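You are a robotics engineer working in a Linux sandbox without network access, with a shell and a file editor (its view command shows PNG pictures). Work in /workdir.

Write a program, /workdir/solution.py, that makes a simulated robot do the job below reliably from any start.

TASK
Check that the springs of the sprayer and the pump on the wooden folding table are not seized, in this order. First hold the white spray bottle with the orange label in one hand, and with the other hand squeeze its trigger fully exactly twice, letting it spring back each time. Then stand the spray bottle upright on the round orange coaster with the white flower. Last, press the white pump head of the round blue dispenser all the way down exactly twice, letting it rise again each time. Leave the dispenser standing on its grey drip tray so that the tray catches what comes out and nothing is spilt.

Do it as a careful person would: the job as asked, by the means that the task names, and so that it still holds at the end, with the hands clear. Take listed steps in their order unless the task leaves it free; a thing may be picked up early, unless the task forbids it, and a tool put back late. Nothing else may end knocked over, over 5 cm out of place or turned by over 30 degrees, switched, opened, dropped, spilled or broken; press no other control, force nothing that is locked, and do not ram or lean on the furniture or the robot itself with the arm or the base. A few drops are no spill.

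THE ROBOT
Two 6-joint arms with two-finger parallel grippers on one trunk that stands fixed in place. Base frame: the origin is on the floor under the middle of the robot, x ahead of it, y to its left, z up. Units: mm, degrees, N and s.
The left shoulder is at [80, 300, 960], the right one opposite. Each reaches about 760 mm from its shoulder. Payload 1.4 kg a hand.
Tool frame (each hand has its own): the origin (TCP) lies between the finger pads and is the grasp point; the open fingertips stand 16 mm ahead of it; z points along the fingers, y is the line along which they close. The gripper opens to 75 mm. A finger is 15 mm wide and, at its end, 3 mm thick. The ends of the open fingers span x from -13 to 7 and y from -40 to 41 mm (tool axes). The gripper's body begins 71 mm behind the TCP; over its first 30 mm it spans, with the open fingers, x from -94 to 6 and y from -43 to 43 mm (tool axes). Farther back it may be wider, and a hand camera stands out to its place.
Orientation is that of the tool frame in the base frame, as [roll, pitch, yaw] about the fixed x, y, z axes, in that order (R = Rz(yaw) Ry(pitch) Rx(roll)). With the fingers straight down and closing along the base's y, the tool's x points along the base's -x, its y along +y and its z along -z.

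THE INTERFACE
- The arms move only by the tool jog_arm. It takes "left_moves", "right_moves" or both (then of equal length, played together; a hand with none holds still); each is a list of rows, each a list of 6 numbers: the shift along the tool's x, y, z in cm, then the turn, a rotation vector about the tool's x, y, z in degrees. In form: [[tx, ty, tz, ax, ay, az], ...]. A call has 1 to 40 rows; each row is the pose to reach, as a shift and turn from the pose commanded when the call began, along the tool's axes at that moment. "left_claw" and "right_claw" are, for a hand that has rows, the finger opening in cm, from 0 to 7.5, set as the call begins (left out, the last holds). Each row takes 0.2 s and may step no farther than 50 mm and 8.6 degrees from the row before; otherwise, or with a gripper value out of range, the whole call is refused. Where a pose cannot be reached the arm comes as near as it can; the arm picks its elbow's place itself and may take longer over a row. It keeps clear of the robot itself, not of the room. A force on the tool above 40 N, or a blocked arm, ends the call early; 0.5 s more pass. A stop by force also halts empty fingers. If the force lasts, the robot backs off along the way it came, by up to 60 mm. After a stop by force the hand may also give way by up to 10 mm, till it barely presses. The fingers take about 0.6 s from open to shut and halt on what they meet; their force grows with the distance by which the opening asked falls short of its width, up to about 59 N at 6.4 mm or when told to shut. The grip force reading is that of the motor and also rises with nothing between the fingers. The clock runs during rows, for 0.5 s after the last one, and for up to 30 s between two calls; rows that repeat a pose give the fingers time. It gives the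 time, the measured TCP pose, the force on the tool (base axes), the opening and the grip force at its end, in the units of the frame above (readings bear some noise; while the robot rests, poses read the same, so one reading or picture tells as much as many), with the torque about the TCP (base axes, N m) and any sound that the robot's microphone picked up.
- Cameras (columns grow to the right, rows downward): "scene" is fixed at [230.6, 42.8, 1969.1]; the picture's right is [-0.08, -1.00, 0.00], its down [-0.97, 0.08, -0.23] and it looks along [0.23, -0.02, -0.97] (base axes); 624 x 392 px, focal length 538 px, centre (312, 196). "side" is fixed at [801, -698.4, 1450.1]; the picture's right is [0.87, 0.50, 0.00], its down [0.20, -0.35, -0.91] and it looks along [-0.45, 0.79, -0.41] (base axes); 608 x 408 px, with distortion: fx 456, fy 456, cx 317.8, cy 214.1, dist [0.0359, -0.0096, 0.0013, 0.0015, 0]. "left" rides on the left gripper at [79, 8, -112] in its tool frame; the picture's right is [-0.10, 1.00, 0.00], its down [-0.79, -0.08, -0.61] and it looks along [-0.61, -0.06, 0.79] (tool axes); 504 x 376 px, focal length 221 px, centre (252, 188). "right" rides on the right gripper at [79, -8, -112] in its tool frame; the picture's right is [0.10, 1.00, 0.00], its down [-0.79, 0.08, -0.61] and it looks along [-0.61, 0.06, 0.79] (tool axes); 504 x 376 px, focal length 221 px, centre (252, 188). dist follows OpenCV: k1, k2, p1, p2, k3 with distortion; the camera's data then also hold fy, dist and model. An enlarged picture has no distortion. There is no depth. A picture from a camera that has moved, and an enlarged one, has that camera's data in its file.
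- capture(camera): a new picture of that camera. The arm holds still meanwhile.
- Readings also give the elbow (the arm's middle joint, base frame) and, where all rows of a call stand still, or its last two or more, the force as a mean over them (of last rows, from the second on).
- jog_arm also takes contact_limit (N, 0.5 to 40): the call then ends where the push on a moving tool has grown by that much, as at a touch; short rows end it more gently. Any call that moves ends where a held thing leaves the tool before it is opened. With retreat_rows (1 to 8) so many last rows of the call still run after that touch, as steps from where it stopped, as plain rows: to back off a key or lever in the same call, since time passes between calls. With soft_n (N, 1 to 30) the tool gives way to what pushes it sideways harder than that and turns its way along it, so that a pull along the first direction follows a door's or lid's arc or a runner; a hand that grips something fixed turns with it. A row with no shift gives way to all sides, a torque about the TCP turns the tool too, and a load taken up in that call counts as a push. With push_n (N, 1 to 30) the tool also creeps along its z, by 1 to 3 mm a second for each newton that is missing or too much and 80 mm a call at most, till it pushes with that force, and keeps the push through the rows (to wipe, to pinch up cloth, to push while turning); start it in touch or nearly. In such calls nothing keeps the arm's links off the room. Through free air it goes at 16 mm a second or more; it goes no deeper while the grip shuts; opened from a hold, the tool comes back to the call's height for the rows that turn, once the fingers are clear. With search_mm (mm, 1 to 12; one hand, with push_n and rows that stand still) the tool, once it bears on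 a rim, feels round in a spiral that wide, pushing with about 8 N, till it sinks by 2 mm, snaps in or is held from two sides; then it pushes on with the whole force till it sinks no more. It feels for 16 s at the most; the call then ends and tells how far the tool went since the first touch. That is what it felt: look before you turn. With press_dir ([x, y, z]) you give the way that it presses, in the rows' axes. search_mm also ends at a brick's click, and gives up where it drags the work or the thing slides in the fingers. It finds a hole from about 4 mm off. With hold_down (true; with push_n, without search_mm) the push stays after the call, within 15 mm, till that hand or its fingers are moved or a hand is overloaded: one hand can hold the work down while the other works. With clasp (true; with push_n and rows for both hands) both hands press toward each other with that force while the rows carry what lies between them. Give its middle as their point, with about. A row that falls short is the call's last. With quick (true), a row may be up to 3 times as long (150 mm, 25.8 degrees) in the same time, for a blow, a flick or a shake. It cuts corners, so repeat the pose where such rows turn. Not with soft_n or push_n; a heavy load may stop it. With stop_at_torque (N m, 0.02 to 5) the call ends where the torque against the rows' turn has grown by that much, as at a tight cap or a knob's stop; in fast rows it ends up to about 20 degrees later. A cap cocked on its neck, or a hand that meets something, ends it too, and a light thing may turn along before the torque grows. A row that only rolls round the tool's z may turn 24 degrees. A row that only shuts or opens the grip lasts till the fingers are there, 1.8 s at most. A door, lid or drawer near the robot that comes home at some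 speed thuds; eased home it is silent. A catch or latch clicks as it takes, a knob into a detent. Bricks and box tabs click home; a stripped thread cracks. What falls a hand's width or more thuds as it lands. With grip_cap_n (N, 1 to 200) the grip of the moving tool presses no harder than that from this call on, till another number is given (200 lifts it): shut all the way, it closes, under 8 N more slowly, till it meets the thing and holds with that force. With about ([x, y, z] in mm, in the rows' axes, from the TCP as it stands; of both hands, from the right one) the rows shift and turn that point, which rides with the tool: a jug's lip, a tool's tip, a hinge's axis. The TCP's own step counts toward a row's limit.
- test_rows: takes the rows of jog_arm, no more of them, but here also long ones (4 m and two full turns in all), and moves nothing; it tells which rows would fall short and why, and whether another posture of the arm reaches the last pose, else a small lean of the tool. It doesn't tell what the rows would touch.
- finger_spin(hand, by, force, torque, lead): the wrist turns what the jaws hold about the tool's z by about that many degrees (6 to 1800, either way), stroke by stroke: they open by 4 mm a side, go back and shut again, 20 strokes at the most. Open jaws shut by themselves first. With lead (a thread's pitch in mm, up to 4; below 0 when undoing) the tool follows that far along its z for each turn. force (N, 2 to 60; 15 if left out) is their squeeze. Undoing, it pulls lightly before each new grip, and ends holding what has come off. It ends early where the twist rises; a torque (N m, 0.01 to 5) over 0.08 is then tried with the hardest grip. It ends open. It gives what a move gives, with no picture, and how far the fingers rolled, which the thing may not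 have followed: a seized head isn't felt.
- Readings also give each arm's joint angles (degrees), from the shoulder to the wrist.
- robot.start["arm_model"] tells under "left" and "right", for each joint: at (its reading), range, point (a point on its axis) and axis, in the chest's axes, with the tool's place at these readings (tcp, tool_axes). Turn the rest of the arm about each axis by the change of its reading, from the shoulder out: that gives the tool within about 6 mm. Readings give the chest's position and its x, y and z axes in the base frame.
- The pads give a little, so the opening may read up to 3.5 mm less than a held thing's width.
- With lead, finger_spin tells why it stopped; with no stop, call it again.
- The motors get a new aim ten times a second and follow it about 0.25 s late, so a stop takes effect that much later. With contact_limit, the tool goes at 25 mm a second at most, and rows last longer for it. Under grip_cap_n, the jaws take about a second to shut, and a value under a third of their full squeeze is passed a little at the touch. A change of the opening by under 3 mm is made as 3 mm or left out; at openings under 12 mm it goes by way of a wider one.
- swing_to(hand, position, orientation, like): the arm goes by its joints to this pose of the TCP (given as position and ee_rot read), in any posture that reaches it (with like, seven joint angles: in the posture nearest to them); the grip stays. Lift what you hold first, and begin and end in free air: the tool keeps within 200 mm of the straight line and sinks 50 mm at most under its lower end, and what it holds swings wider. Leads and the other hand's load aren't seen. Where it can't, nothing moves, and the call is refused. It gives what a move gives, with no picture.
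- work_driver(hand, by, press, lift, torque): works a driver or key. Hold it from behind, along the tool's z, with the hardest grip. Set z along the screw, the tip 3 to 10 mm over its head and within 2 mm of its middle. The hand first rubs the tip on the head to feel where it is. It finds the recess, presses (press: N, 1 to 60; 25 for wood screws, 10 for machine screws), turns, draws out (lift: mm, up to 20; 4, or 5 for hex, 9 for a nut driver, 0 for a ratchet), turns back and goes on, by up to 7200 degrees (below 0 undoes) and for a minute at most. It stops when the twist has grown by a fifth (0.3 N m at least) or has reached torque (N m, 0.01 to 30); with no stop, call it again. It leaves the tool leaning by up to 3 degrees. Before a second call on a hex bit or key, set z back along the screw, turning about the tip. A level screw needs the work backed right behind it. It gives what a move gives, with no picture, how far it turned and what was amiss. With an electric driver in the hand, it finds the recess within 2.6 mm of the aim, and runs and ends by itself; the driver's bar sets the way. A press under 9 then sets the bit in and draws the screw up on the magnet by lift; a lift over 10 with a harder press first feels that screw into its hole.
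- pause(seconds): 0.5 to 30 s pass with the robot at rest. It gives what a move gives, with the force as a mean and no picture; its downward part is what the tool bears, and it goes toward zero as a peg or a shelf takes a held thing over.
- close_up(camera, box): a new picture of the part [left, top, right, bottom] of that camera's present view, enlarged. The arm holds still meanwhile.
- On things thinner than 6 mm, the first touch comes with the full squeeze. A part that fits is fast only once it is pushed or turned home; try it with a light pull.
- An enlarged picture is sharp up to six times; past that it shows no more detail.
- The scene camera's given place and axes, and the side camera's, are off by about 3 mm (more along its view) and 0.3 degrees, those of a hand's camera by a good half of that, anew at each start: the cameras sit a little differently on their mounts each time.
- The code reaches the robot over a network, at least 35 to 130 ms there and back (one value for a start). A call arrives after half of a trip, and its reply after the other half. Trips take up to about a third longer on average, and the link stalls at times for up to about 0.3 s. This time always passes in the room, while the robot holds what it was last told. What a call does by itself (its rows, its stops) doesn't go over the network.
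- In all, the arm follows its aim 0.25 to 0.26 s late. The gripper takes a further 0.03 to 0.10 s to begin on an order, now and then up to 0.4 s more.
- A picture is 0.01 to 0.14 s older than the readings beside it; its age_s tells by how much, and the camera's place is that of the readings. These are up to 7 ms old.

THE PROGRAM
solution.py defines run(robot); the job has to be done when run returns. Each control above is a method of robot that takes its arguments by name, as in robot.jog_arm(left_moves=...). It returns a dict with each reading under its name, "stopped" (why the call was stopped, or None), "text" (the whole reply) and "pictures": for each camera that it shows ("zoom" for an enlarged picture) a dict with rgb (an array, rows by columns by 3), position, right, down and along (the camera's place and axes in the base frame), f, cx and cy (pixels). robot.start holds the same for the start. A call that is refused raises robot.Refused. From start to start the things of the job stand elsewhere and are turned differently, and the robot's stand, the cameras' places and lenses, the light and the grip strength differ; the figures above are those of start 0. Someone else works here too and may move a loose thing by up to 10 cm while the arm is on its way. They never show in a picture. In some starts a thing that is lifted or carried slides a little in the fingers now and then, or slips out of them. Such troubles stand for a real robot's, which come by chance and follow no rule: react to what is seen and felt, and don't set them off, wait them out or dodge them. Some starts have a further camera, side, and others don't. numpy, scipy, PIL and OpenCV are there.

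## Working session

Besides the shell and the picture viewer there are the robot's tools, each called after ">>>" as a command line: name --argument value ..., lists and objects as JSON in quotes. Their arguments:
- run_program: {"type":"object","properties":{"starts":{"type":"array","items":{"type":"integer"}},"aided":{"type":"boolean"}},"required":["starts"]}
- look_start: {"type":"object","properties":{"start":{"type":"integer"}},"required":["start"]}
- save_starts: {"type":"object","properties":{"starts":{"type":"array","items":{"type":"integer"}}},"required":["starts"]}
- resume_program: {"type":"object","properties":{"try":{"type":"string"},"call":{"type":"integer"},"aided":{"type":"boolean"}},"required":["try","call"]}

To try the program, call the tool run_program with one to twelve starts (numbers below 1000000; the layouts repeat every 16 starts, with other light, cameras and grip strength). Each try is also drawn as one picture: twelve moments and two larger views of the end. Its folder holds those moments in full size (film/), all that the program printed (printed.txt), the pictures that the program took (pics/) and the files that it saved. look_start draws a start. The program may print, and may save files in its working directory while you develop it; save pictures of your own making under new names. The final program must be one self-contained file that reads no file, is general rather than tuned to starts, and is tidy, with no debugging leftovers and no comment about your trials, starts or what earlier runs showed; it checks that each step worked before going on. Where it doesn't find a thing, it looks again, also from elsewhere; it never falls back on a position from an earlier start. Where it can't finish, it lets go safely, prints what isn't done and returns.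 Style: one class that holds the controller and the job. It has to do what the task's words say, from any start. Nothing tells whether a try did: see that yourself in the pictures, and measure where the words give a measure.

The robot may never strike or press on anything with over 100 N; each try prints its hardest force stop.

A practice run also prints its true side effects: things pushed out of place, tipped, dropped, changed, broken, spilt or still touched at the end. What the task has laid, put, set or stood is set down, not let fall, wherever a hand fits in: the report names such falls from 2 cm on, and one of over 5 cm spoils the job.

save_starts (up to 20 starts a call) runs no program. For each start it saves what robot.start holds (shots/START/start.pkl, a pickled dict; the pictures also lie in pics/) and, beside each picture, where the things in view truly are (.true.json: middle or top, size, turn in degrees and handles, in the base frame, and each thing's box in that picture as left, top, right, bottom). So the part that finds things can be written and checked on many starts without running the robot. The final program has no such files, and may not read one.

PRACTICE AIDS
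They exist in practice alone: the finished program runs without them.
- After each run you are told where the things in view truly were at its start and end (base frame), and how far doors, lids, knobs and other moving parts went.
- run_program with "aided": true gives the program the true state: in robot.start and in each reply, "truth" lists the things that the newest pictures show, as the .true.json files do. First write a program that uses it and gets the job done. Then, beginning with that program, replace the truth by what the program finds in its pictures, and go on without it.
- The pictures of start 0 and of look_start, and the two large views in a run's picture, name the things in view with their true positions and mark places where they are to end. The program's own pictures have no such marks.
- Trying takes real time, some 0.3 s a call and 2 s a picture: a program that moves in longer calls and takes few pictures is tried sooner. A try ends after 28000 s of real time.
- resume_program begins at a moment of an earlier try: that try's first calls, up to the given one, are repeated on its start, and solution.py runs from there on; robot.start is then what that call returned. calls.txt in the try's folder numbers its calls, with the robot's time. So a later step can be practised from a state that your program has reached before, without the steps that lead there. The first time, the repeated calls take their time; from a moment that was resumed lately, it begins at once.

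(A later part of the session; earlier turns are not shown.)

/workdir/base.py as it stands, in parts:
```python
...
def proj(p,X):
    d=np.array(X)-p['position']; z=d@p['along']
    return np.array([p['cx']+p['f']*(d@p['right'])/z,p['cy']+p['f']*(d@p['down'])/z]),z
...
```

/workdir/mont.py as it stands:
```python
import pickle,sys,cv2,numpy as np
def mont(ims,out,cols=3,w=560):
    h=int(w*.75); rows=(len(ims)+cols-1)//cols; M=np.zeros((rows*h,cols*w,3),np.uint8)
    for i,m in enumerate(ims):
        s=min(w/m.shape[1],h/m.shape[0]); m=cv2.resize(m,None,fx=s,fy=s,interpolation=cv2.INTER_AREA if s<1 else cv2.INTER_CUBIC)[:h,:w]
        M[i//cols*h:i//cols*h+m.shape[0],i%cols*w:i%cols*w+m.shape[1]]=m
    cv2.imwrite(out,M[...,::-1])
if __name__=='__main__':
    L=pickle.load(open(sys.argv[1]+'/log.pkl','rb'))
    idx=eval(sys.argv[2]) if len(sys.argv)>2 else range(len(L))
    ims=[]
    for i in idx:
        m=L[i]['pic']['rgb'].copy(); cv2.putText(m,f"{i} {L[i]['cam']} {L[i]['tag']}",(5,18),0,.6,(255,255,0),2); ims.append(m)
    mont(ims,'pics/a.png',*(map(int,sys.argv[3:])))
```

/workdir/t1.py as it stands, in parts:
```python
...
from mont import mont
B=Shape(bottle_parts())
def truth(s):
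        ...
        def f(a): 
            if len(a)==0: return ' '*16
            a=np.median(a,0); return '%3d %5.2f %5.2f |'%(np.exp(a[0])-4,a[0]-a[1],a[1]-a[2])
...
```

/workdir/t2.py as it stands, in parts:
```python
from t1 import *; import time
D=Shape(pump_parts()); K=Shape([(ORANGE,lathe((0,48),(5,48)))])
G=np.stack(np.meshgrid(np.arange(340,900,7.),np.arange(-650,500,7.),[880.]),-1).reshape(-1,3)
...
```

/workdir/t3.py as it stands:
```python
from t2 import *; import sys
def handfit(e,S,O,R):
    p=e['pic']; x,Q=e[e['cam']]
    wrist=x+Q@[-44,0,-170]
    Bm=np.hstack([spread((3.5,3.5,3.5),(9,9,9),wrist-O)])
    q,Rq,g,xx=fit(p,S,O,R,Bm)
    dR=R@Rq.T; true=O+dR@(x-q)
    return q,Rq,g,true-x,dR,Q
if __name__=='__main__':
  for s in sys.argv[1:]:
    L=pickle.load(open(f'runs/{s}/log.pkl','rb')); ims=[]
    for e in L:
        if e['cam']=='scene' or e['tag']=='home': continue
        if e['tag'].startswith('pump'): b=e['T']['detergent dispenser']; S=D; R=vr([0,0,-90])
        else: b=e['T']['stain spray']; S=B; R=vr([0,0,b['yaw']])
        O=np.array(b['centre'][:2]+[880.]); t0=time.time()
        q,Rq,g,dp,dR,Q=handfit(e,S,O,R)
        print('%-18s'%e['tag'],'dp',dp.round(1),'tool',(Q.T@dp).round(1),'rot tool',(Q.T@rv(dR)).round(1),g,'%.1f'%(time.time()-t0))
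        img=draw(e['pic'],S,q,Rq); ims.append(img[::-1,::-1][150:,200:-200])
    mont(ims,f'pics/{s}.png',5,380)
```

View /workdir/pics/005_start4.png

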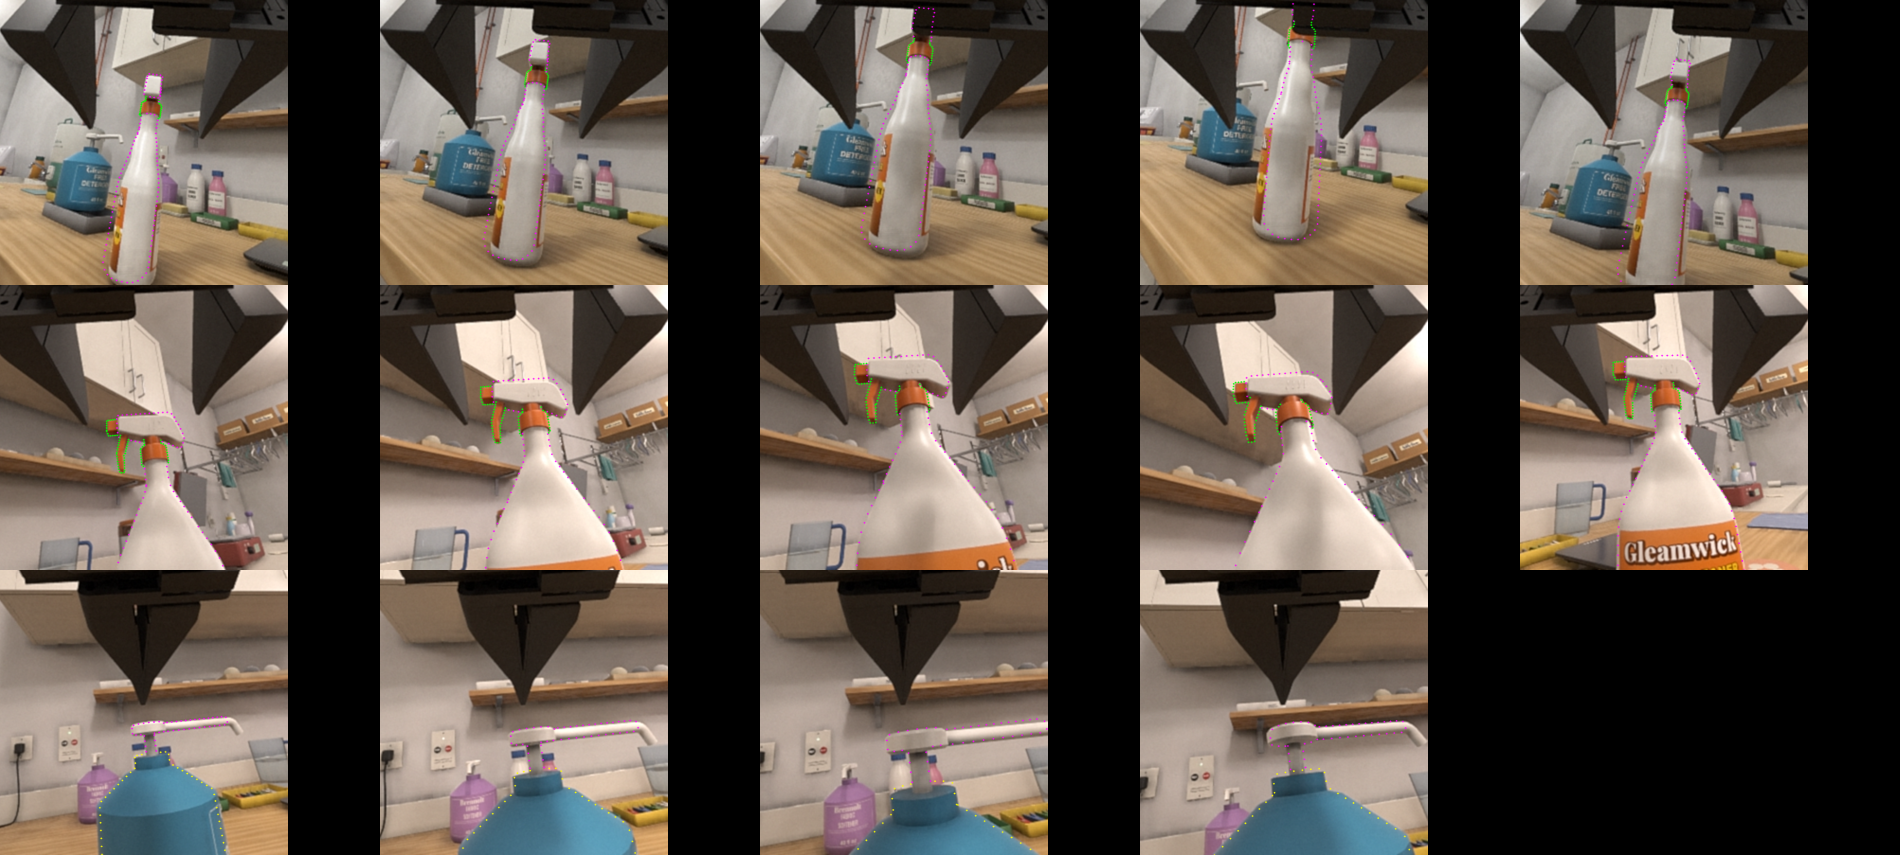

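```bash
cd /workdir; cat > vis.py <<'E'
import numpy as np, cv2
from scipy.spatial import ConvexHull
from scipy.spatial.transform import Rotation as Rot
from scipy.ndimage import map_coordinates
WHITE,ORANGE,BLUE,ANY=0,1,2,3
def rv(R): return Rot.from_matrix(R).as_rotvec(degrees=True)
def vr(v): return Rot.from_rotvec(v,degrees=True).as_matrix()
def unit(v): return v/(np.linalg.norm(v,axis=-1,keepdims=True)+1e-9)
def lathe(*rings):
    a=np.linspace(0,2*np.pi,32,endpoint=False); out=[]
    for z,rx,*rest in rings:
        ry,e=rest if rest else (rx,2)
        k=(abs(np.cos(a))**e+abs(np.sin(a))**e)**(-1/e)
        out.append(np.c_[rx*k*np.cos(a),ry*k*np.sin(a),np.full(32,z)])
    return np.vstack(out)
def slab(half,*xz): return np.array([[x,y,z] for x,z in xz for y in(-half,half)],float)
DIM=dict(a=52.5,b=29,e=2.6,f=(49,8,101),k=(46,10,84))
def label(side,half,low,high):
    a,b,e=DIM['a'],DIM['b'],DIM['e']
    y=lambda x: side*b*(1-abs(x/a)**e)**(1/e)
    P=[(x,y(x),z) for x in np.linspace(4-half,half-4,14) for z in(low,high)]; N=[(0,0,-1),(0,0,1)]*14
    for x in(-half,half):
        for z in np.linspace(low+4,high-4,14): P.append((x,y(x),z)); N.append((x*.01,y(x*1.01)-y(x),0))
    return np.array(P),unit(np.array(N))
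def bottle(pull=0.):
    piv=np.array([-33,0,248.]); T=vr([0,-pull,0]); a,b,e=DIM['a'],DIM['b'],DIM['e']
    tr=[(p-piv)@T.T+piv for p in(slab(6.8,(-39.5,247),(-30.5,244),(-38,219),(-46,220)),slab(6.8,(-46,220),(-38,219),(-38.3,200),(-43.8,200)))]
    return Shape([(ANY,lathe((0,a-4,b-4,e),(5,a,b,e),(100,a,b,e))),(WHITE,lathe((100,a,b,e),(110,50,28,e),(120,45.5,25.5,2.5),(140,34,21,2.3))),
      (WHITE,lathe((140,34,21,2.3),(160,23,18,2.1),(172,16.5,15,2))),(WHITE,lathe((172,16.5,15,2),(181,13.5))),(WHITE,lathe((181,13.5),(205,13.5))),
      (ORANGE,lathe((205,16.5),(224,16.5),(226,14.5))),(ORANGE,lathe((226,11),(238,11))),
      (WHITE,slab(11.5,(-44,247),(-44,267),(-42,270),(24,267.5),(30,264),(34,255),(17,235.5),(-11,236.5))),
      (WHITE,slab(11.5,(34,255),(39.5,231),(38,226),(34,225),(17,235.5))),
      (ORANGE,slab(7.8,(-58,250),(-58,266),(-44,266),(-44,250)))]+[(ORANGE,p) for p in tr],[label(-1,*DIM['f']),label(1,*DIM['k'])])
def dispenser(down=0.):
    d=[0,0,down]
    return Shape([(BLUE,lathe((30,56),(38,62),(127,62),(157,21))),(BLUE,lathe((157,20),(170,20))),(WHITE,lathe((170,6),(194-down,6))),
      (WHITE,lathe((194,20),(203,20),(205,18))-d),(WHITE,np.vstack([lathe((z,5.3))[:,[2,0,1]]+[0,0,199] for z in(18,102)])-d)])
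class Shape:
    def __init__(s,parts,labels=()):
        s.parts=parts; s.labels=labels; s.planes=[np.unique(ConvexHull(v).equations.round(5),axis=0) for c,v in parts]
    def hits(s,eye,X):
        """ray parameter at which the rays eye->X enter each part (inf: miss)"""
        out=[]
        for E in s.planes:
            den=(X-eye)@E[:,:3].T; t=-(E[:,:3]@eye+E[:,3])/np.where(abs(den)<1e-9,1e-9,den)
            a=np.where(den<0,t,0).max(1); b=np.where(den>=0,t,np.inf).min(1)
            out.append(np.where(a<b,a,np.inf))
        return np.array(out)
    def outline(s,pic,p,R,gap=3.):
        """visible outline points (own frame), outward directions (own frame), colours"""
        eye=R.T@(pic['position']-p); P=[];N=[];K=[]
        for k,(c,v) in enumerate(s.parts):
            ahead=unit(v.mean(0)-eye); u=unit(np.cross(ahead,[.3,.5,.8])); d=v-eye
            uv=(d@np.c_[u,np.cross(ahead,u)])/np.maximum(d@ahead,1)[:,None]
            h=v[cv2.convexHull(uv.astype('f4'),returnPoints=False)[:,0]]; e=np.roll(h,-1,0)-h
            n=unit(np.cross(e,h-eye)); n*=np.sign(((h-v.mean(0))*n).sum(1))[:,None]
            L=np.r_[0,np.cumsum(np.linalg.norm(np.cross(e,unit(h-eye)),axis=1))]
            g=gap*(1 if c==ORANGE else 1.5)
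            a=np.arange(g/2,L[-1],g); i=np.searchsorted(L,a)-1
            P.append(h[i]+e[i]*((a-L[i])/(L[i+1]-L[i]))[:,None]); N.append(n[i]); K.append(np.full(len(i),k))
        P,N,K=map(np.concatenate,(P,N,K)); col=np.array([c for c,v in s.parts]); tint=col%ANY
        tin,tout=s.hits(eye,P-N),s.hits(eye,P+1.5*N)
        ok=(tin.argmin(0)==K)&(np.isinf(tout.min(0))|((tint[tout.argmin(0)]!=tint[K])&(tout.min(0)>.99)))
        out=[(P[ok],N[ok],col[K][ok])]
        for P,N in s.labels:
            ray=unit(P-eye); across=N-ray*(N*ray).sum(1)[:,None]
            ok=((1-s.hits(eye,P).min(0))*np.linalg.norm(P-eye,axis=1)<2)&(np.linalg.norm(across,axis=1)>.3)
            out.append((P[ok],unit(across[ok]),np.full(ok.sum(),ORANGE)))
        return tuple(map(np.concatenate,zip(*out)))
def project(pic,X):
    d=X-pic['position']; z=np.maximum(d@pic['along'],1.)
    return np.stack([pic['cx']-.5+pic['f']*(d@pic['right'])/z,pic['cy']-.5+pic['f']*(d@pic['down'])/z],-1),z
def undist(p):
    if 'dist' not in p: return p
    K=np.array([[p['f'],0,p['cx']-.5],[0,p['fy'],p['cy']-.5],[0,0,1]]); K2=K.copy(); K2[1,1]=p['f']
    q={k:v for k,v in p.items() if k not in('dist','fy')}; q['rgb']=cv2.undistort(p['rgb'],K,np.array(p['dist'],float),None,K2); return q
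def draw(pic,shape,p,R,s=2,img=None,col=None):
    m=cv2.resize(pic['rgb'],None,fx=s,fy=s,interpolation=cv2.INTER_CUBIC) if img is None else img
    P,N,C=shape.outline(pic,p,R)
    for u,c in zip((project(pic,P@R.T+p)[0].clip(-999,9999)+.5)*s-.5,C): cv2.circle(m,tuple(int(a*16) for a in u),20,col or [(255,0,255),(0,255,0),(255,255,0),(0,0,255)][c],-1,cv2.LINE_AA,4)
    return m
def ramp(a,lo,hi): return np.clip((a-lo)/(hi-lo),0,1)
def layers(pic,blur=0):
    """white, orange, blue, nothing, then the log of red, green and blue"""
    if 'layers' not in pic:
        r,g,b=np.moveaxis(cv2.GaussianBlur(pic['rgb'].astype('f4'),(0,0),.6)+4,2,0)
        rg,gb=np.log(r/g),np.log(g/b)
        pic['layers']=np.stack([ramp(np.maximum(abs(rg+gb),2*abs(rg)),.42,.18)*ramp(g,55,105),
            ramp(rg,.24,.46)*ramp(gb,0,.15)*ramp(r,25,40),ramp(-rg,.12,.4)*ramp(-gb,-.05,.05)*ramp(b,25,40),0*r,*np.log([r+25,g+25,b+25])],-1).astype('f4')
    return cv2.GaussianBlur(pic['layers'],(0,0),blur) if blur else pic['layers']
def lookup(img,uv):
    H,W=img.shape[:2]
    return img[np.rint(uv[...,1]).astype(int).clip(0,H-1),np.rint(uv[...,0]).astype(int).clip(0,W-1)]
def match(pic,maps,outline,ps,Rs,reach):
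    P,N,C=outline
    a,b=(lookup(maps,project(pic,(P+s*reach*N)@np.swapaxes(Rs,-1,-2)+ps[:,None])[0]) for s in(-1,1))
    d=a-b; tint=d[:,np.arange(len(C)),C]; edge=ramp(np.linalg.norm(d[...,4:],axis=-1),.03,.4)
    return (tint*np.where(C==WHITE,.5,1)+.5*edge*np.isin(C,(WHITE,ANY))).mean(1)
def search(pic,shape,marks,places,turns,keep=3):
    maps=layers(pic,1.); wide=cv2.dilate(maps[...,:3],np.ones((7,7))); H,W=maps.shape[:2]
    M,MC=np.array([m for c,m in marks],float),[c for c,m in marks]; found=[]
    for R in turns:
        uv=project(pic,places[:,None]+M@R.T)[0]
        ok=places[(lookup(wide,uv)[:,np.arange(len(MC)),MC]>.5).all(1)&((uv>0)&(uv<[W,H])).all((1,2))]
        cell=(ok[:,:2]//150)@[1,100]
        for c in np.unique(cell):
            ps=ok[cell==c]; s=match(pic,maps,shape.outline(pic,ps.mean(0),R,5),ps,R,4)
            found.append((s.max(),ps[s.argmax()],R))
    return sorted(found,key=lambda f:-f[0])[:keep]
def edges(pic,outline,p,R,span):
    P,N,col=outline; maps=layers(pic); H,W=maps.shape[:2]; X=P@R.T+p; i=np.arange(len(P))
    uv,z=project(pic,X); n=project(pic,X+N@R.T)[0]-uv; size=np.maximum(1,np.linalg.norm(n,axis=1)*.6); n=unit(n)
    t=np.arange(-span-3,span+3.1,.5); line=(uv[:,None]+(size[:,None]*t)[...,None]*n[:,None]).astype('f4')
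    own=np.dstack([cv2.remap(np.ascontiguousarray(maps[...,c]),line,None,cv2.INTER_LINEAR,borderMode=cv2.BORDER_REPLICATE) for c in range(4)])[i,:,col]
    rgb=cv2.remap(pic['rgb'].astype('f4'),line,None,cv2.INTER_LINEAR,borderMode=cv2.BORDER_REPLICATE)
    at=lambda v,k: v[:,6+k:v.shape[1]-6+k]
    tint=np.clip(at(own,-5)+at(own,-3)-at(own,3)-at(own,5),0,2)/2
    step=np.linalg.norm(at(rgb,-2)+at(rgb,-1)-at(rgb,1)-at(rgb,2),axis=2)/(rgb.mean((1,2))[:,None]+30)/2
    gate=tint+np.choose(col,[.4,.05,.05,.8])[:,None]; t=t[6:-6]
    j=(np.sqrt(step)*gate*np.exp(-.5*(t/span)**2)).argmax(1)
    near=np.maximum(step-.7*step[i,j][:,None],0)*(abs(t-t[j][:,None])<=1.5)
    seen=((uv>3)&(uv<[W-4,H-4])).all(1)&(z>20)&(rgb[:,:6].max((1,2))>55)
    return uv,n,size,(near@t)/(near.sum(1)+1e-9)*size,seen*ramp(step[i,j],.03,.12)*np.minimum(gate[i,j],1),seen
def fit(pic,shape,p,R,B,wide=True):
    """B: 6 x k; columns: one sigma of (turn about p in degrees, shift in mm)"""
    rng=np.random.default_rng(0); k=B.shape[1]; x=np.zeros(k); C=np.eye(k)*1.5
    def pose(x): t=x@B.T; return p+t[...,3:],vr(t[...,:3])@R
    for i in range(10 if wide else 0):
        q,Q=pose(x); out=shape.outline(pic,q,Q,5)
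        xs=rng.multivariate_normal(x,C,1000); ps,Rs=pose(xs)
        uv,z=project(pic,out[0][::8]@np.swapaxes(Rs[:100],1,2)+ps[:100,None]); scale=pic['f']/np.median(z)
        s=np.clip(np.median(uv.std(0))/4,1,6)
        score=match(pic,layers(pic,s),out,ps,Rs,min(7,max(1.5,s/scale)))
        best=xs[np.argsort(score/max(score.max(),.02)*-60+(xs**2).sum(1)/2)[:50]]
        x,C=best.mean(0),np.cov(best.T)+.15*C
    for span in(6,4,3,2,2):
        q,Q=pose(x); P,N,col=out=shape.outline(pic,q,Q)
        uv,n,size,d,trust,seen=edges(pic,out,q,Q,span)
        J=np.stack([((project(pic,P@b.T+a)[0]-uv)*n).sum(1)/.01 for a,b in(pose(x+.01*e) for e in np.eye(k))],1)
        dx=np.zeros(k)
        for _ in range(5):
            r=(d-J@dx)/size; w=trust/(1+(r/(span/3))**2)/size**2
            A=J.T@(w[:,None]*J)+np.eye(k); dx=np.linalg.solve(A,J.T@(w*d)-x)
        x=x+dx
    good=(trust>.2)&(abs(r)<1)
    return (*pose(x),[(int((good&(col==c)).sum()),int((seen&(col==c)).sum())) for c in np.unique(col)],x)
def spread(turn=(0,0,0),shift=(0,0,0),about=None):
    B=np.diag(np.r_[turn,shift].astype(float))
    if about is not None: B[3:,:3]=np.cross(np.radians(B[:3,:3].T),-about).T
    return B[:,B.any(0)]
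E
sed -i 's/B=Shape(bottle_parts())/B=bottle()/' t1.py; sed -i 's/D=Shape(pump_parts())/D=dispenser()/' t2.py
cat > t4.py <<'E'
from t2 import *
ims=[]
for s,i in((13,5),(4,5),(1,5),(13,0),(1,0),(14,0)):
    T,z=pickle.load(open(f'runs/003_start{s}/zooms.pkl','rb')); b=T['stain spray']; O=np.array(b['centre'][:2]+[880.]); R=vr([0,0,b['yaw']]); p=z[i]
    q,Q,g,x=fit(p,B,O,R,spread((.5,.5,1),(6,6,6))); print(g,(q-O).round(1),rv(Q@R.T).round(1))
    m=draw(p,B,q,Q,2.2); u=(project(p,O+[0,0,130])[0]*2.2).astype(int); m=np.pad(m,((100,100),(0,0),(0,0)))[:1000,max(0,u[0]-170):][:,:340 if i else 290]; ims.append(m)
cv2.imwrite('pics/a.png',np.hstack(ims)[90:,:,::-1])
E
python3 t4.py; python3 t3.py 005_start13 005_start4
```

```text
[(62, 98), (89, 133), (47, 63)] [-2.5  7.9  1.3] [-0.3 -0.5 -0.3]
[(54, 100), (85, 133), (44, 62)] [-4.6 -3.   0.2] [-0.1  0.  -0.3]
[(42, 75), (46, 112), (41, 52)] [-6.  -0.3  1.7] [-0.2  0.2  0.1]
[(40, 58), (45, 114), (26, 39)] [  0.2   4.8 -14.3] [ 0.5  0.1 -0.9]
[(44, 74), (66, 114), (29, 43)] [-0.4  3.8 -5.4] [ 0.1  0.3 -0.4]
[(52, 57), (32, 77), (26, 37)] [ 0.3 -0.5 -5.8] [-0.1 -0.1 -0.2]
body 190 150 20    dp [-13.9  -2.1  18. ] tool [-12.1   3.4 -19.1] rot tool [ 1.6 -0.  -2.3] [(49, 70), (70, 117), (28, 44)] 0.4
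body 150 120 20    dp [-12.8   1.   12.9] tool [ -8.    5.9 -15.2] rot tool [ 1.7 -1.5 -2.2] [(49, 74), (79, 115), (24, 57)] 0.4
body 110 105 20    dp [-12.7   1.3  11.3] tool [ -6.6   6.1 -14.4] rot tool [ 1.2 -1.6 -2.4] [(42, 64), (57, 92), (21, 57)] 0.4
body 110 105 30    dp [-11.    2.8  13.1] tool [ -7.    6.8 -14.4] rot tool [ 1.3 -0.8 -2.2] [(32, 54), (40, 74), (37, 55)] 0.4
body 150 120 10    dp [-17.1  -2.2  13.5] tool [-10.1   4.8 -18.8] rot tool [ 1.3 -0.9 -2.2] [(49, 72), (78, 106), (29, 39)] 0.5
trig 150 220 0     dp [-14.   10.5  -1.5] tool [  1.4  -6.9 -16.1] rot tool [ 0.9 -1.1 -1.5] [(58, 74), (63, 73), (0, 0)] 0.5
trig 100 210 0     dp [-11.7   7.   -3.2] tool [  3.1  -6.7 -11.9] rot tool [ 0.3 -2.4 -1.6] [(58, 83), (52, 75), (0, 0)] 0.5
trig 70 205 0      dp [-10.6   7.3  -2. ] tool [  1.9  -5.6 -11.6] rot tool [ 0.3 -2.1 -1.4] [(51, 82), (46, 69), (0, 0)] 0.5
trig 70 205 -10    dp [-11.5   5.6  -5. ] tool [  2.9  -7.3 -11.2] rot tool [ 0.5 -2.2 -0.9] [(57, 76), (49, 71), (0, 0)] 0.5
trig 100 210 10    dp [-11.6   4.6   0. ] tool [ 1.8 -7.8 -9.6] rot tool [ 0.1 -1.8 -2.2] [(69, 96), (55, 74), (0, 0)] 0.5
pump 120 240 15    dp [-8.1 -0.4  3.8] tool [-1.6 -2.  -8.6] rot tool [-0.5  0.1 -3.7] [(57, 63), (19, 41)] 0.2
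pump 60 245 15     dp [ 14.   20.  -19.2] tool [16.2 22.4 14.2] rot tool [-3.7  0.2 -3. ] [(21, 61), (4, 38)] 0.3
pump 16 250 15     dp [  2.  -31.  -20.5] tool [ 17.8 -30.   13.1] rot tool [ 4.9  1.1 -1.3] [(29, 61), (1, 23)] 0.4
pump 60 245 5      dp [-4.7  2.6  1.4] tool [-0.9  1.5 -5.2] rot tool [-0.1 -2.  -2.1] [(57, 62), (9, 18)] 0.3
body 190 150 20    dp [-0.1 -3.4 -5.1] tool [ 5.5 -2.7 -0.4] rot tool [-0.7 -1.8 -2.1] [(56, 78), (38, 75), (42, 47)] 0.3
body 150 120 20    dp [-3.5 -4.7  1.2] tool [ 0.8 -1.5 -5.7] rot tool [-0.2  1.1 -2.6] [(45, 74), (37, 73), (29, 56)] 0.4
body 110 105 20    dp [ 4.   2.4 -2.2] tool [ 0.4 -0.7  5.1] rot tool [-1.  -1.3 -1.9] [(27, 50), (27, 69), (35, 56)] 0.4
body 110 105 30    dp [-1.7 -2.6  0.8] tool [ 0.7 -1.  -3. ] rot tool [-0.2  1.3 -2.7] [(24, 46), (28, 60), (22, 56)] 0.3
body 150 120 10    dp [-5.1 -2.  -0.2] tool [ 1.2  1.6 -5.1] rot tool [-0.2  1.4 -2.5] [(41, 70), (36, 72), (17, 45)] 0.3
trig 150 220 0     dp [ 13.    4.3 -22.6] tool [22.8 12.7  4.6] rot tool [-0.7  3.2 -0.9] [(63, 92), (58, 74), (0, 0)] 0.4
trig 100 210 0     dp [ 17.1   0.7 -19.4] tool [19.4 13.7 10.3] rot tool [-0.2  3.9 -1. ] [(44, 92), (62, 83), (1, 2)] 0.4
trig 70 205 0      dp [ 16.8   1.3 -19.6] tool [19.4 13.9  9.7] rot tool [ 0.6  4.4 -0.8] [(41, 95), (67, 84), (3, 3)] 0.4
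trig 70 205 -10    dp [ 14.7   1.7 -23.1] tool [24.3 12.2  3.6] rot tool [-1.   3.9 -0.4] [(44, 90), (46, 72), (0, 0)] 0.5
trig 100 210 10    dp [ 13.2   2.1 -19.2] tool [17.5 11.9 10. ] rot tool [ 1.4  4.  -0.3] [(44, 95), (67, 95), (10, 13)] 0.4
pump 120 240 15    dp [ -2.1   4.3 -23.7] tool [23.5  4.1  3.7] rot tool [-0.5  2.5  0.5] [(54, 64), (35, 57)] 0.2
pump 60 245 15     dp [-12.6   8.3 -21.6] tool [24.2  6.8 -7.8] rot tool [0.7 3.3 1.1] [(40, 61), (19, 42)] 0.2
pump 16 250 15     dp [-14.2   8.3 -21. ] tool [24.1  6.6 -9.5] rot tool [0.7 2.4 0.9] [(44, 60), (10, 31)] 0.2
pump 60 245 5      dp [  1.8   4.7 -25.1] tool [24.9  5.   3.7] rot tool [1.8 1.5 1.9] [(44, 62), (16, 37)] 0.3
```

View /workdir/pics/a.png

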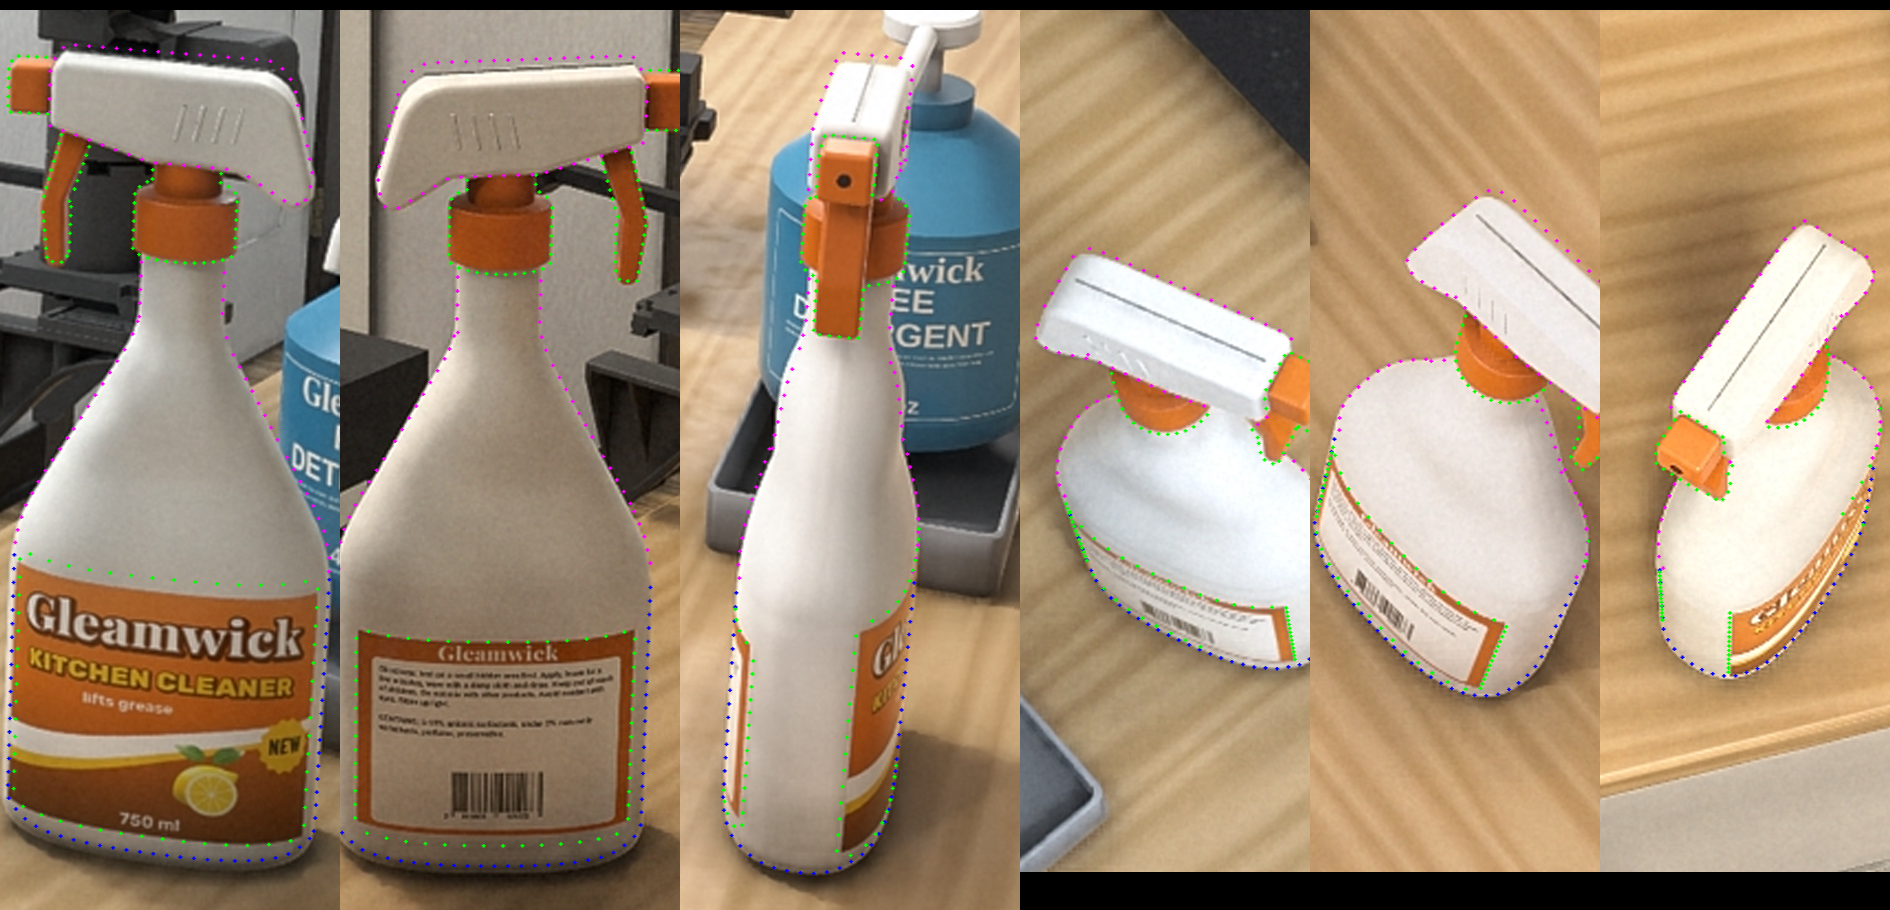

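```bash
cd /workdir; python3 - <<'E'
import re
s=open('vis.py').read()
a=s.index('def slab'); b=s.index('class Shape')
new='''def slab(half,bevel,*xz):
    xz=np.array(xz,float); e=unit(np.roll(xz,-1,0)-xz); inward=unit(e-np.roll(e,1,0))
    return np.array([[x,s*y,z] for pts,y in((xz,half-bevel),(xz+bevel*inward,half)) for x,z in pts for s in(-1,1)])
DIM=dict(a=52.5,b=29,e=2.6,fx=50,f0=8,f1=98,kx=45,k0=12,k1=84,a0=48.5,b0=25,a1=50,b1=28,a2=45,b2=25.5,a3=34,b3=20,a4=23,b4=18.5,a5=16.5,b5=15,rn=13.3,
  rc=16.5,c0=205,c1=225,rs=11,hw=12,hx=-44,hz0=247,hz1=269,hz2=266,hx3=31,hx4=35,tx=39.5,tz=225,uz=235.5,uz2=236.5,nw=8,nx=-58,nz0=250,nz1=266,
  tw=6.8,t1=-39.5,t2=-30.5,t3=-38,t4=-46,t5=-38.3,t6=-43.8,tk=220,tb=200,
  R=62,R0=56,z1=38,z2=127,z3=157,Rn=20,z4=170,Rs=6,z5=194,Rh=20,sr=5.3,sz=199,sz2=199,sx=102,ex=108,ez=184)
def label(side,half,low,high):
    a,b,e=DIM['a'],DIM['b'],DIM['e']
    y=lambda x: side*b*(1-min(.999,abs(x/a))**e)**(1/e)
    P=[(x,y(x),z) for x in np.linspace(4-half,half-4,14) for z in(low,high)]; N=[(0,0,-1),(0,0,1)]*14
    for x in(-half,half):
        for z in np.linspace(low+4,high-4,14): P.append((x,y(x),z)); N.append((x*.01,y(x*1.01)-y(x),0))
    return np.array(P),unit(np.array(N))
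def bottle(pull=0.):
    from types import SimpleNamespace as NS
    m=NS(**DIM); piv=np.array([-33,0,248.]); T=vr([0,-pull,0]); a,b,e=m.a,m.b,m.e
    tr=[(p-piv)@T.T+piv for p in(slab(m.tw,1,(m.t1,247),(m.t2,244),(m.t3,m.tk-1),(m.t4,m.tk)),slab(m.tw,1,(m.t4,m.tk+1),(m.t3,m.tk+1),(m.t5,m.tb),(m.t6,m.tb)))]
    r=[(0,m.a0,m.b0,e),(5,a,b,e),(100,a,b,e),(110,m.a1,m.b1,e),(120,m.a2,m.b2,2.5),(140,m.a3,m.b3,2.3),(160,m.a4,m.b4,2.1),(172,m.a5,m.b5,2),(181,m.rn),(m.c0,m.rn)]
    return Shape([(ANY,lathe(*r[:3])),(WHITE,lathe(*r[2:6])),(WHITE,lathe(*r[5:8])),(WHITE,lathe(*r[7:9])),(WHITE,lathe(*r[8:])),
      (ORANGE,lathe((m.c0,m.rc),(m.c1-1,m.rc),(m.c1+1,m.rc-2))),(ORANGE,lathe((m.c1+1,m.rs),(238,m.rs))),
      (WHITE,slab(m.hw,2.5,(m.hx,m.hz0),(m.hx,m.hz1-2),(m.hx+2,m.hz1),(24,m.hz2),(m.hx3,262),(m.hx4,252),(17,m.uz),(-11,m.uz2))),
      (WHITE,slab(m.hw,2.5,(m.hx4-1,255),(m.tx,231),(m.tx-1.5,m.tz+1),(m.tx-5.5,m.tz),(15,m.uz+1))),
      (ORANGE,slab(m.nw,1,(m.nx,m.nz0),(m.nx,m.nz1),(m.hx,m.nz1),(m.hx,m.nz0)))]+[(ORANGE,p) for p in tr],[label(-1,m.fx,m.f0,m.f1),label(1,m.kx,m.k0,m.k1)])
def tube(r,*xz): return np.vstack([lathe((0,r))[:,[2,0,1]]@vr([0,-np.degrees(np.arctan2(xz[1][1]-xz[0][1],xz[1][0]-xz[0][0])),0]).T+[x,0,z] for x,z in xz])
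def dispenser(down=0.):
    from types import SimpleNamespace as NS
    m=NS(**DIM); d=[0,0,down]
    return Shape([(BLUE,lathe((30,m.R0),(m.z1,m.R),(m.z2,m.R),(m.z3,m.Rn))),(BLUE,lathe((m.z3,m.Rn),(m.z4,m.Rn))),(WHITE,lathe((m.z4,m.Rs),(m.z5-down,m.Rs))),
      (WHITE,lathe((m.z5,m.Rh),(203,m.Rh),(205,m.Rh-2))-d),(WHITE,tube(m.sr,(18,m.sz),(m.sx,m.sz2))-d),(WHITE,tube(m.sr,(m.sx,m.sz2),(m.ex,m.ez))-d)])
'''
open('vis.py','w').write(s[:a]+new+s[b:])
E
cat > calib.py <<'E'
from t2 import *; import vis,sys
from scipy.spatial import cKDTree
which=sys.argv[1]; make=bottle if which=='b' else dispenser
keys=list(DIM); i0=keys.index('R'); keys=keys[:i0] if which=='b' else keys[i0:]
keys=[k for k in keys if k not in('b','R')]
def tpose(T):
    b=T['stain spray' if which=='b' else 'detergent dispenser']; return np.array(b['centre'][:2]+[880.]),vr([0,0,b['yaw'] if which=='b' else -90])
views=[]
for s in(1,4,13,14):
    T,z=pickle.load(open(f'runs/003_start{s}/zooms.pkl','rb'))
    for i in((0,1,5,6) if which=='b' else (2,3,7,8)):
        if z[i] is not None: views.append([z[i],*tpose(T),spread((.3,.3,.6),(6,6,6))])
for r in sys.argv[2:]:
    for e in pickle.load(open(f'runs/{r}/log.pkl','rb')):
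        if e['tag'][:4] in(('body','trig') if which=='b' else('pump',)):
            O,R=tpose(e['T']); x,Q=e[e['cam']]; views.append([e['pic'],O,R,spread((3.5,3.5,3.5),(9,9,9),x+Q@[-44,0,-170]-O)])
D0=dict(DIM); S=make(); keep=[]
for v in views:
    q,Q,g,x=fit(v[0],S,v[1],v[2],v[3]); g=np.array(g).sum(0)
    if g[0]>.45*g[1]: keep.append(v+[x])
print(len(views),len(keep))
for it in range(4):
    S=make(); Sk=[]
    for k in keys:
        h=.1 if k=='e' else .5; DIM[k]+=h; Sk.append(make()); DIM[k]-=h
    n=len(keys); sig=np.array([.3 if k=='e' else 3 for k in keys]); H=np.diag(1/sig**2); gvec=-np.array([DIM[k]-D0[k] for k in keys])/sig**2; st=[]; back=[]
    for v in keep:
        p,O,R,Bm,x=v; pose=lambda x:(O+(Bm@x)[3:],vr((Bm@x)[:3])@R); q,Q=pose(x); out=S.outline(p,q,Q)
        uv,nn,size,d,trust,seen=edges(p,out,q,Q,[5,4,3,3][it])
        J=np.stack([((project(p,out[0]@b.T+a)[0]-uv)*nn).sum(1)/.01 for a,b in(pose(x+.01*e) for e in np.eye(len(x)))],1)
        def off(S1):
            P,N,C=S1.outline(p,q,Q); X=P@Q.T+q; u=project(p,X)[0]; m=unit(project(p,X+N@Q.T)[0]-u)
            dist,j=cKDTree(np.c_[P,8*m,C*20]).query(np.c_[out[0],8*nn,out[2]*20]); return ((u[j]-uv)*m[j]).sum(1)*(dist<4)
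        K_=np.stack([np.clip(off(s1),-size*1.5,size*1.5)/(.1 if k=='e' else .5) for s1,k in zip(Sk,keys)],1)
        w=trust/(1+(d/size/[2,1.3,.8,.7][it])**2)/size**2*2
        A=J.T@(w[:,None]*J)+np.eye(len(x)); Bx=J.T@(w[:,None]*K_); bx=J.T@(w*d)-x
        H+=K_.T@(w[:,None]*K_)-Bx.T@np.linalg.solve(A,Bx); gvec+=K_.T@(w*d)-Bx.T@np.linalg.solve(A,bx); back.append((A,Bx,bx)); st.append(np.median(abs(d/size)[trust>.3]))
    dk=np.linalg.solve(H,gvec)
    for k,a in zip(keys,dk): DIM[k]+=a
    for v,(A,Bx,bx) in zip(keep,back): v[4]=v[4]+np.linalg.solve(A,bx-Bx@dk)
    print(np.mean(st).round(3),abs(dk).max().round(2))
new={k:round(float(v),2 if k=='e' else 1) for k,v in DIM.items()}; print({k:new[k] for k in keys})
s=open('vis.py').read(); a=s.index('DIM=dict('); b=s.index('def label'); open('vis.py','w').write(s[:a]+'DIM=dict('+','.join(f'{k}={v}' for k,v in new.items())+')\n'+s[b:])
E
time python3 calib.py b 005_start13 005_start4; python3 calib.py d 005_start13 005_start4; python3 t3.py 005_start13 005_start4
```

```text
36 36
0.607 2.03
0.363 0.95
0.332 0.74
0.315 0.76
{'a': 53.0, 'e': 2.71, 'fx': 49.1, 'f0': 8.3, 'f1': 97.1, 'kx': 45.3, 'k0': 14.9, 'k1': 84.5, 'a0': 48.7, 'b0': 27.7, 'a1': 49.5, 'b1': 27.0, 'a2': 44.7, 'b2': 24.3, 'a3': 34.3, 'b3': 21.0, 'a4': 23.6, 'b4': 20.5, 'a5': 17.1, 'b5': 16.9, 'rn': 13.8, 'rc': 16.5, 'c0': 206.4, 'c1': 224.8, 'rs': 11.0, 'hw': 12.1, 'hx': -44.2, 'hz0': 246.8, 'hz1': 268.0, 'hz2': 264.3, 'hx3': 29.3, 'hx4': 34.0, 'tx': 39.9, 'tz': 224.3, 'uz': 235.0, 'uz2': 236.7, 'nw': 7.8, 'nx': -57.8, 'nz0': 250.1, 'nz1': 265.2, 'tw': 6.8, 't1': -39.6, 't2': -31.0, 't3': -39.7, 't4': -47.1, 't5': -38.6, 't6': -43.9, 'tk': 218.8, 'tb': 199.1}
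24 20
0.539 3.06
0.399 1.06
0.333 0.56
0.3 0.48
{'R0': 55.9, 'z1': 37.5, 'z2': 129.6, 'z3': 160.9, 'Rn': 19.9, 'z4': 169.8, 'Rs': 6.0, 'z5': 194.8, 'Rh': 20.0, 'sr': 4.8, 'sz': 198.9, 'sz2': 197.7, 'sx': 103.8, 'ex': 112.3, 'ez': 182.9}
body 190 150 20    dp [-8.4 -1.2 11.2] tool [ -7.6   2.1 -11.6] rot tool [ 1.5 -2.6 -2.8] [(61, 72), (82, 110), (36, 43)] 0.4
body 150 120 20    dp [-10.7  -0.2   8.6] tool [ -4.5   4.  -12.3] rot tool [ 1.4 -3.  -2.8] [(63, 75), (79, 107), (44, 56)] 0.4
body 110 105 20    dp [-11.    0.8   8.4] tool [ -4.4   5.  -12.1] rot tool [ 1.3 -3.  -2.8] [(51, 65), (63, 88), (41, 56)] 0.4
body 110 105 30    dp [-8.9  2.3  6.9] tool [-2.5  5.6 -9.7] rot tool [ 1.4 -3.4 -2.8] [(44, 53), (53, 75), (47, 56)] 0.4
body 150 120 10    dp [-9.4 -0.8 10.6] tool [ -8.7   3.1 -10.7] rot tool [ 1.1 -3.3 -2.7] [(59, 71), (86, 104), (32, 36)] 0.4
trig 150 220 0     dp [-11.9   9.3   2.9] tool [ -3.   -5.7 -14. ] rot tool [ 1.5  0.5 -1.3] [(77, 81), (72, 76), (0, 0)] 0.4
trig 100 210 0     dp [-9.6  9.4  1.5] tool [ -1.6  -3.6 -12.9] rot tool [ 2.   0.6 -1.3] [(69, 84), (67, 72), (0, 0)] 0.4
trig 70 205 0      dp [-8.7  9.   0.6] tool [ -0.7  -3.  -12.2] rot tool [ 2.1  0.6 -1.2] [(69, 84), (65, 71), (0, 0)] 0.5
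trig 70 205 -10    dp [-9.5  7.2 -1.4] tool [ -0.7  -4.7 -11.1] rot tool [ 2.5  1.  -1. ] [(64, 73), (59, 73), (0, 0)] 0.5
trig 100 210 10    dp [-9.4  6.4  2. ] tool [ -0.1  -5.  -10.4] rot tool [ 1.7  0.  -1.6] [(84, 96), (71, 78), (1, 2)] 0.5
pump 120 240 15    dp [-5.3  1.4  1.9] tool [-0.3  0.3 -5.8] rot tool [ 1.  -0.9 -1.9] [(66, 69), (36, 41)] 0.3
pump 60 245 15     dp [ 15.4  18.8 -17.9] tool [14.5 21.5 15.4] rot tool [-3.4  0.3 -1.2] [(18, 67), (4, 37)] 0.3
pump 16 250 15     dp [ 11.7  42.7 -17.4] tool [16.2 44.2  7.1] rot tool [-9.4  1.3 -4.5] [(23, 55), (2, 25)] 0.4
pump 60 245 5      dp [-4.6  3.1  1.3] tool [-0.8  2.1 -5.3] rot tool [ 1.4 -2.  -1.1] [(64, 69), (11, 17)] 0.3
body 190 150 20    dp [-1.5 -1.2 -2.6] tool [ 3.1  0.  -0.9] rot tool [ 0.  -0.7 -1.8] [(65, 77), (56, 71), (42, 47)] 0.3
body 150 120 20    dp [-2.5 -1.5 -5. ] tool [ 5.7  0.4 -1. ] rot tool [-0.1 -1.1 -1.8] [(62, 73), (43, 70), (42, 57)] 0.3
body 110 105 20    dp [-2.  -0.9 -4.9] tool [ 5.4  0.6 -0.2] rot tool [-0.1 -1.1 -1.7] [(43, 55), (46, 69), (36, 57)] 0.3
body 110 105 30    dp [-1.8 -0.7 -4. ] tool [4.4 0.6 0.4] rot tool [-0.3 -1.1 -1.9] [(43, 50), (38, 61), (42, 56)] 0.4
body 150 120 10    dp [-2.1  2.1 -2.6] tool [2.6 3.  0.2] rot tool [-0.2 -0.6 -1.8] [(57, 67), (51, 69), (33, 44)] 0.3
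trig 150 220 0     dp [ 14.2   3.7 -19.6] tool [19.8 13.2  5.9] rot tool [-0.6  4.4 -0.8] [(87, 97), (73, 74), (0, 0)] 0.4
trig 100 210 0     dp [ 14.2   5.3 -21.4] tool [21.4 14.3  4.8] rot tool [-0.   4.6 -0.5] [(85, 93), (82, 86), (3, 3)] 0.4
trig 70 205 0      dp [ 12.8   4.4 -22.6] tool [22.5 12.8  4.8] rot tool [-0.6  4.7 -0.4] [(78, 91), (79, 89), (4, 5)] 0.4
trig 70 205 -10    dp [ 14.5   2.  -23. ] tool [24.1 12.3  3.3] rot tool [-1.2  4.7 -0.3] [(76, 92), (62, 69), (1, 1)] 0.4
trig 100 210 10    dp [ 10.5   4.2 -21.9] tool [20.8 11.1  7.3] rot tool [ 0.8  4.4 -0.3] [(85, 95), (87, 97), (13, 13)] 0.4
pump 120 240 15    dp [  2.8   0.5 -20.1] tool [18.6  0.9  7.9] rot tool [-1.7  3.9  1. ] [(57, 70), (49, 55)] 0.2
pump 60 245 15     dp [  4.3   1.2 -19.4] tool [17.8  1.8  8.8] rot tool [-1.4  3.7  1. ] [(61, 68), (31, 38)] 0.2
pump 16 250 15     dp [  2.8   2.2 -19.1] tool [17.9  2.6  7.1] rot tool [-2.2  3.5  0.6] [(64, 67), (15, 28)] 0.3
pump 60 245 5      dp [  9.6   0.9 -20.7] tool [19.7  2.1 11.5] rot tool [-0.8  4.6  1.3] [(51, 69), (31, 37)] 0.3
real	1m7.611s
user	1m5.616s
sys	0m1.760s
```

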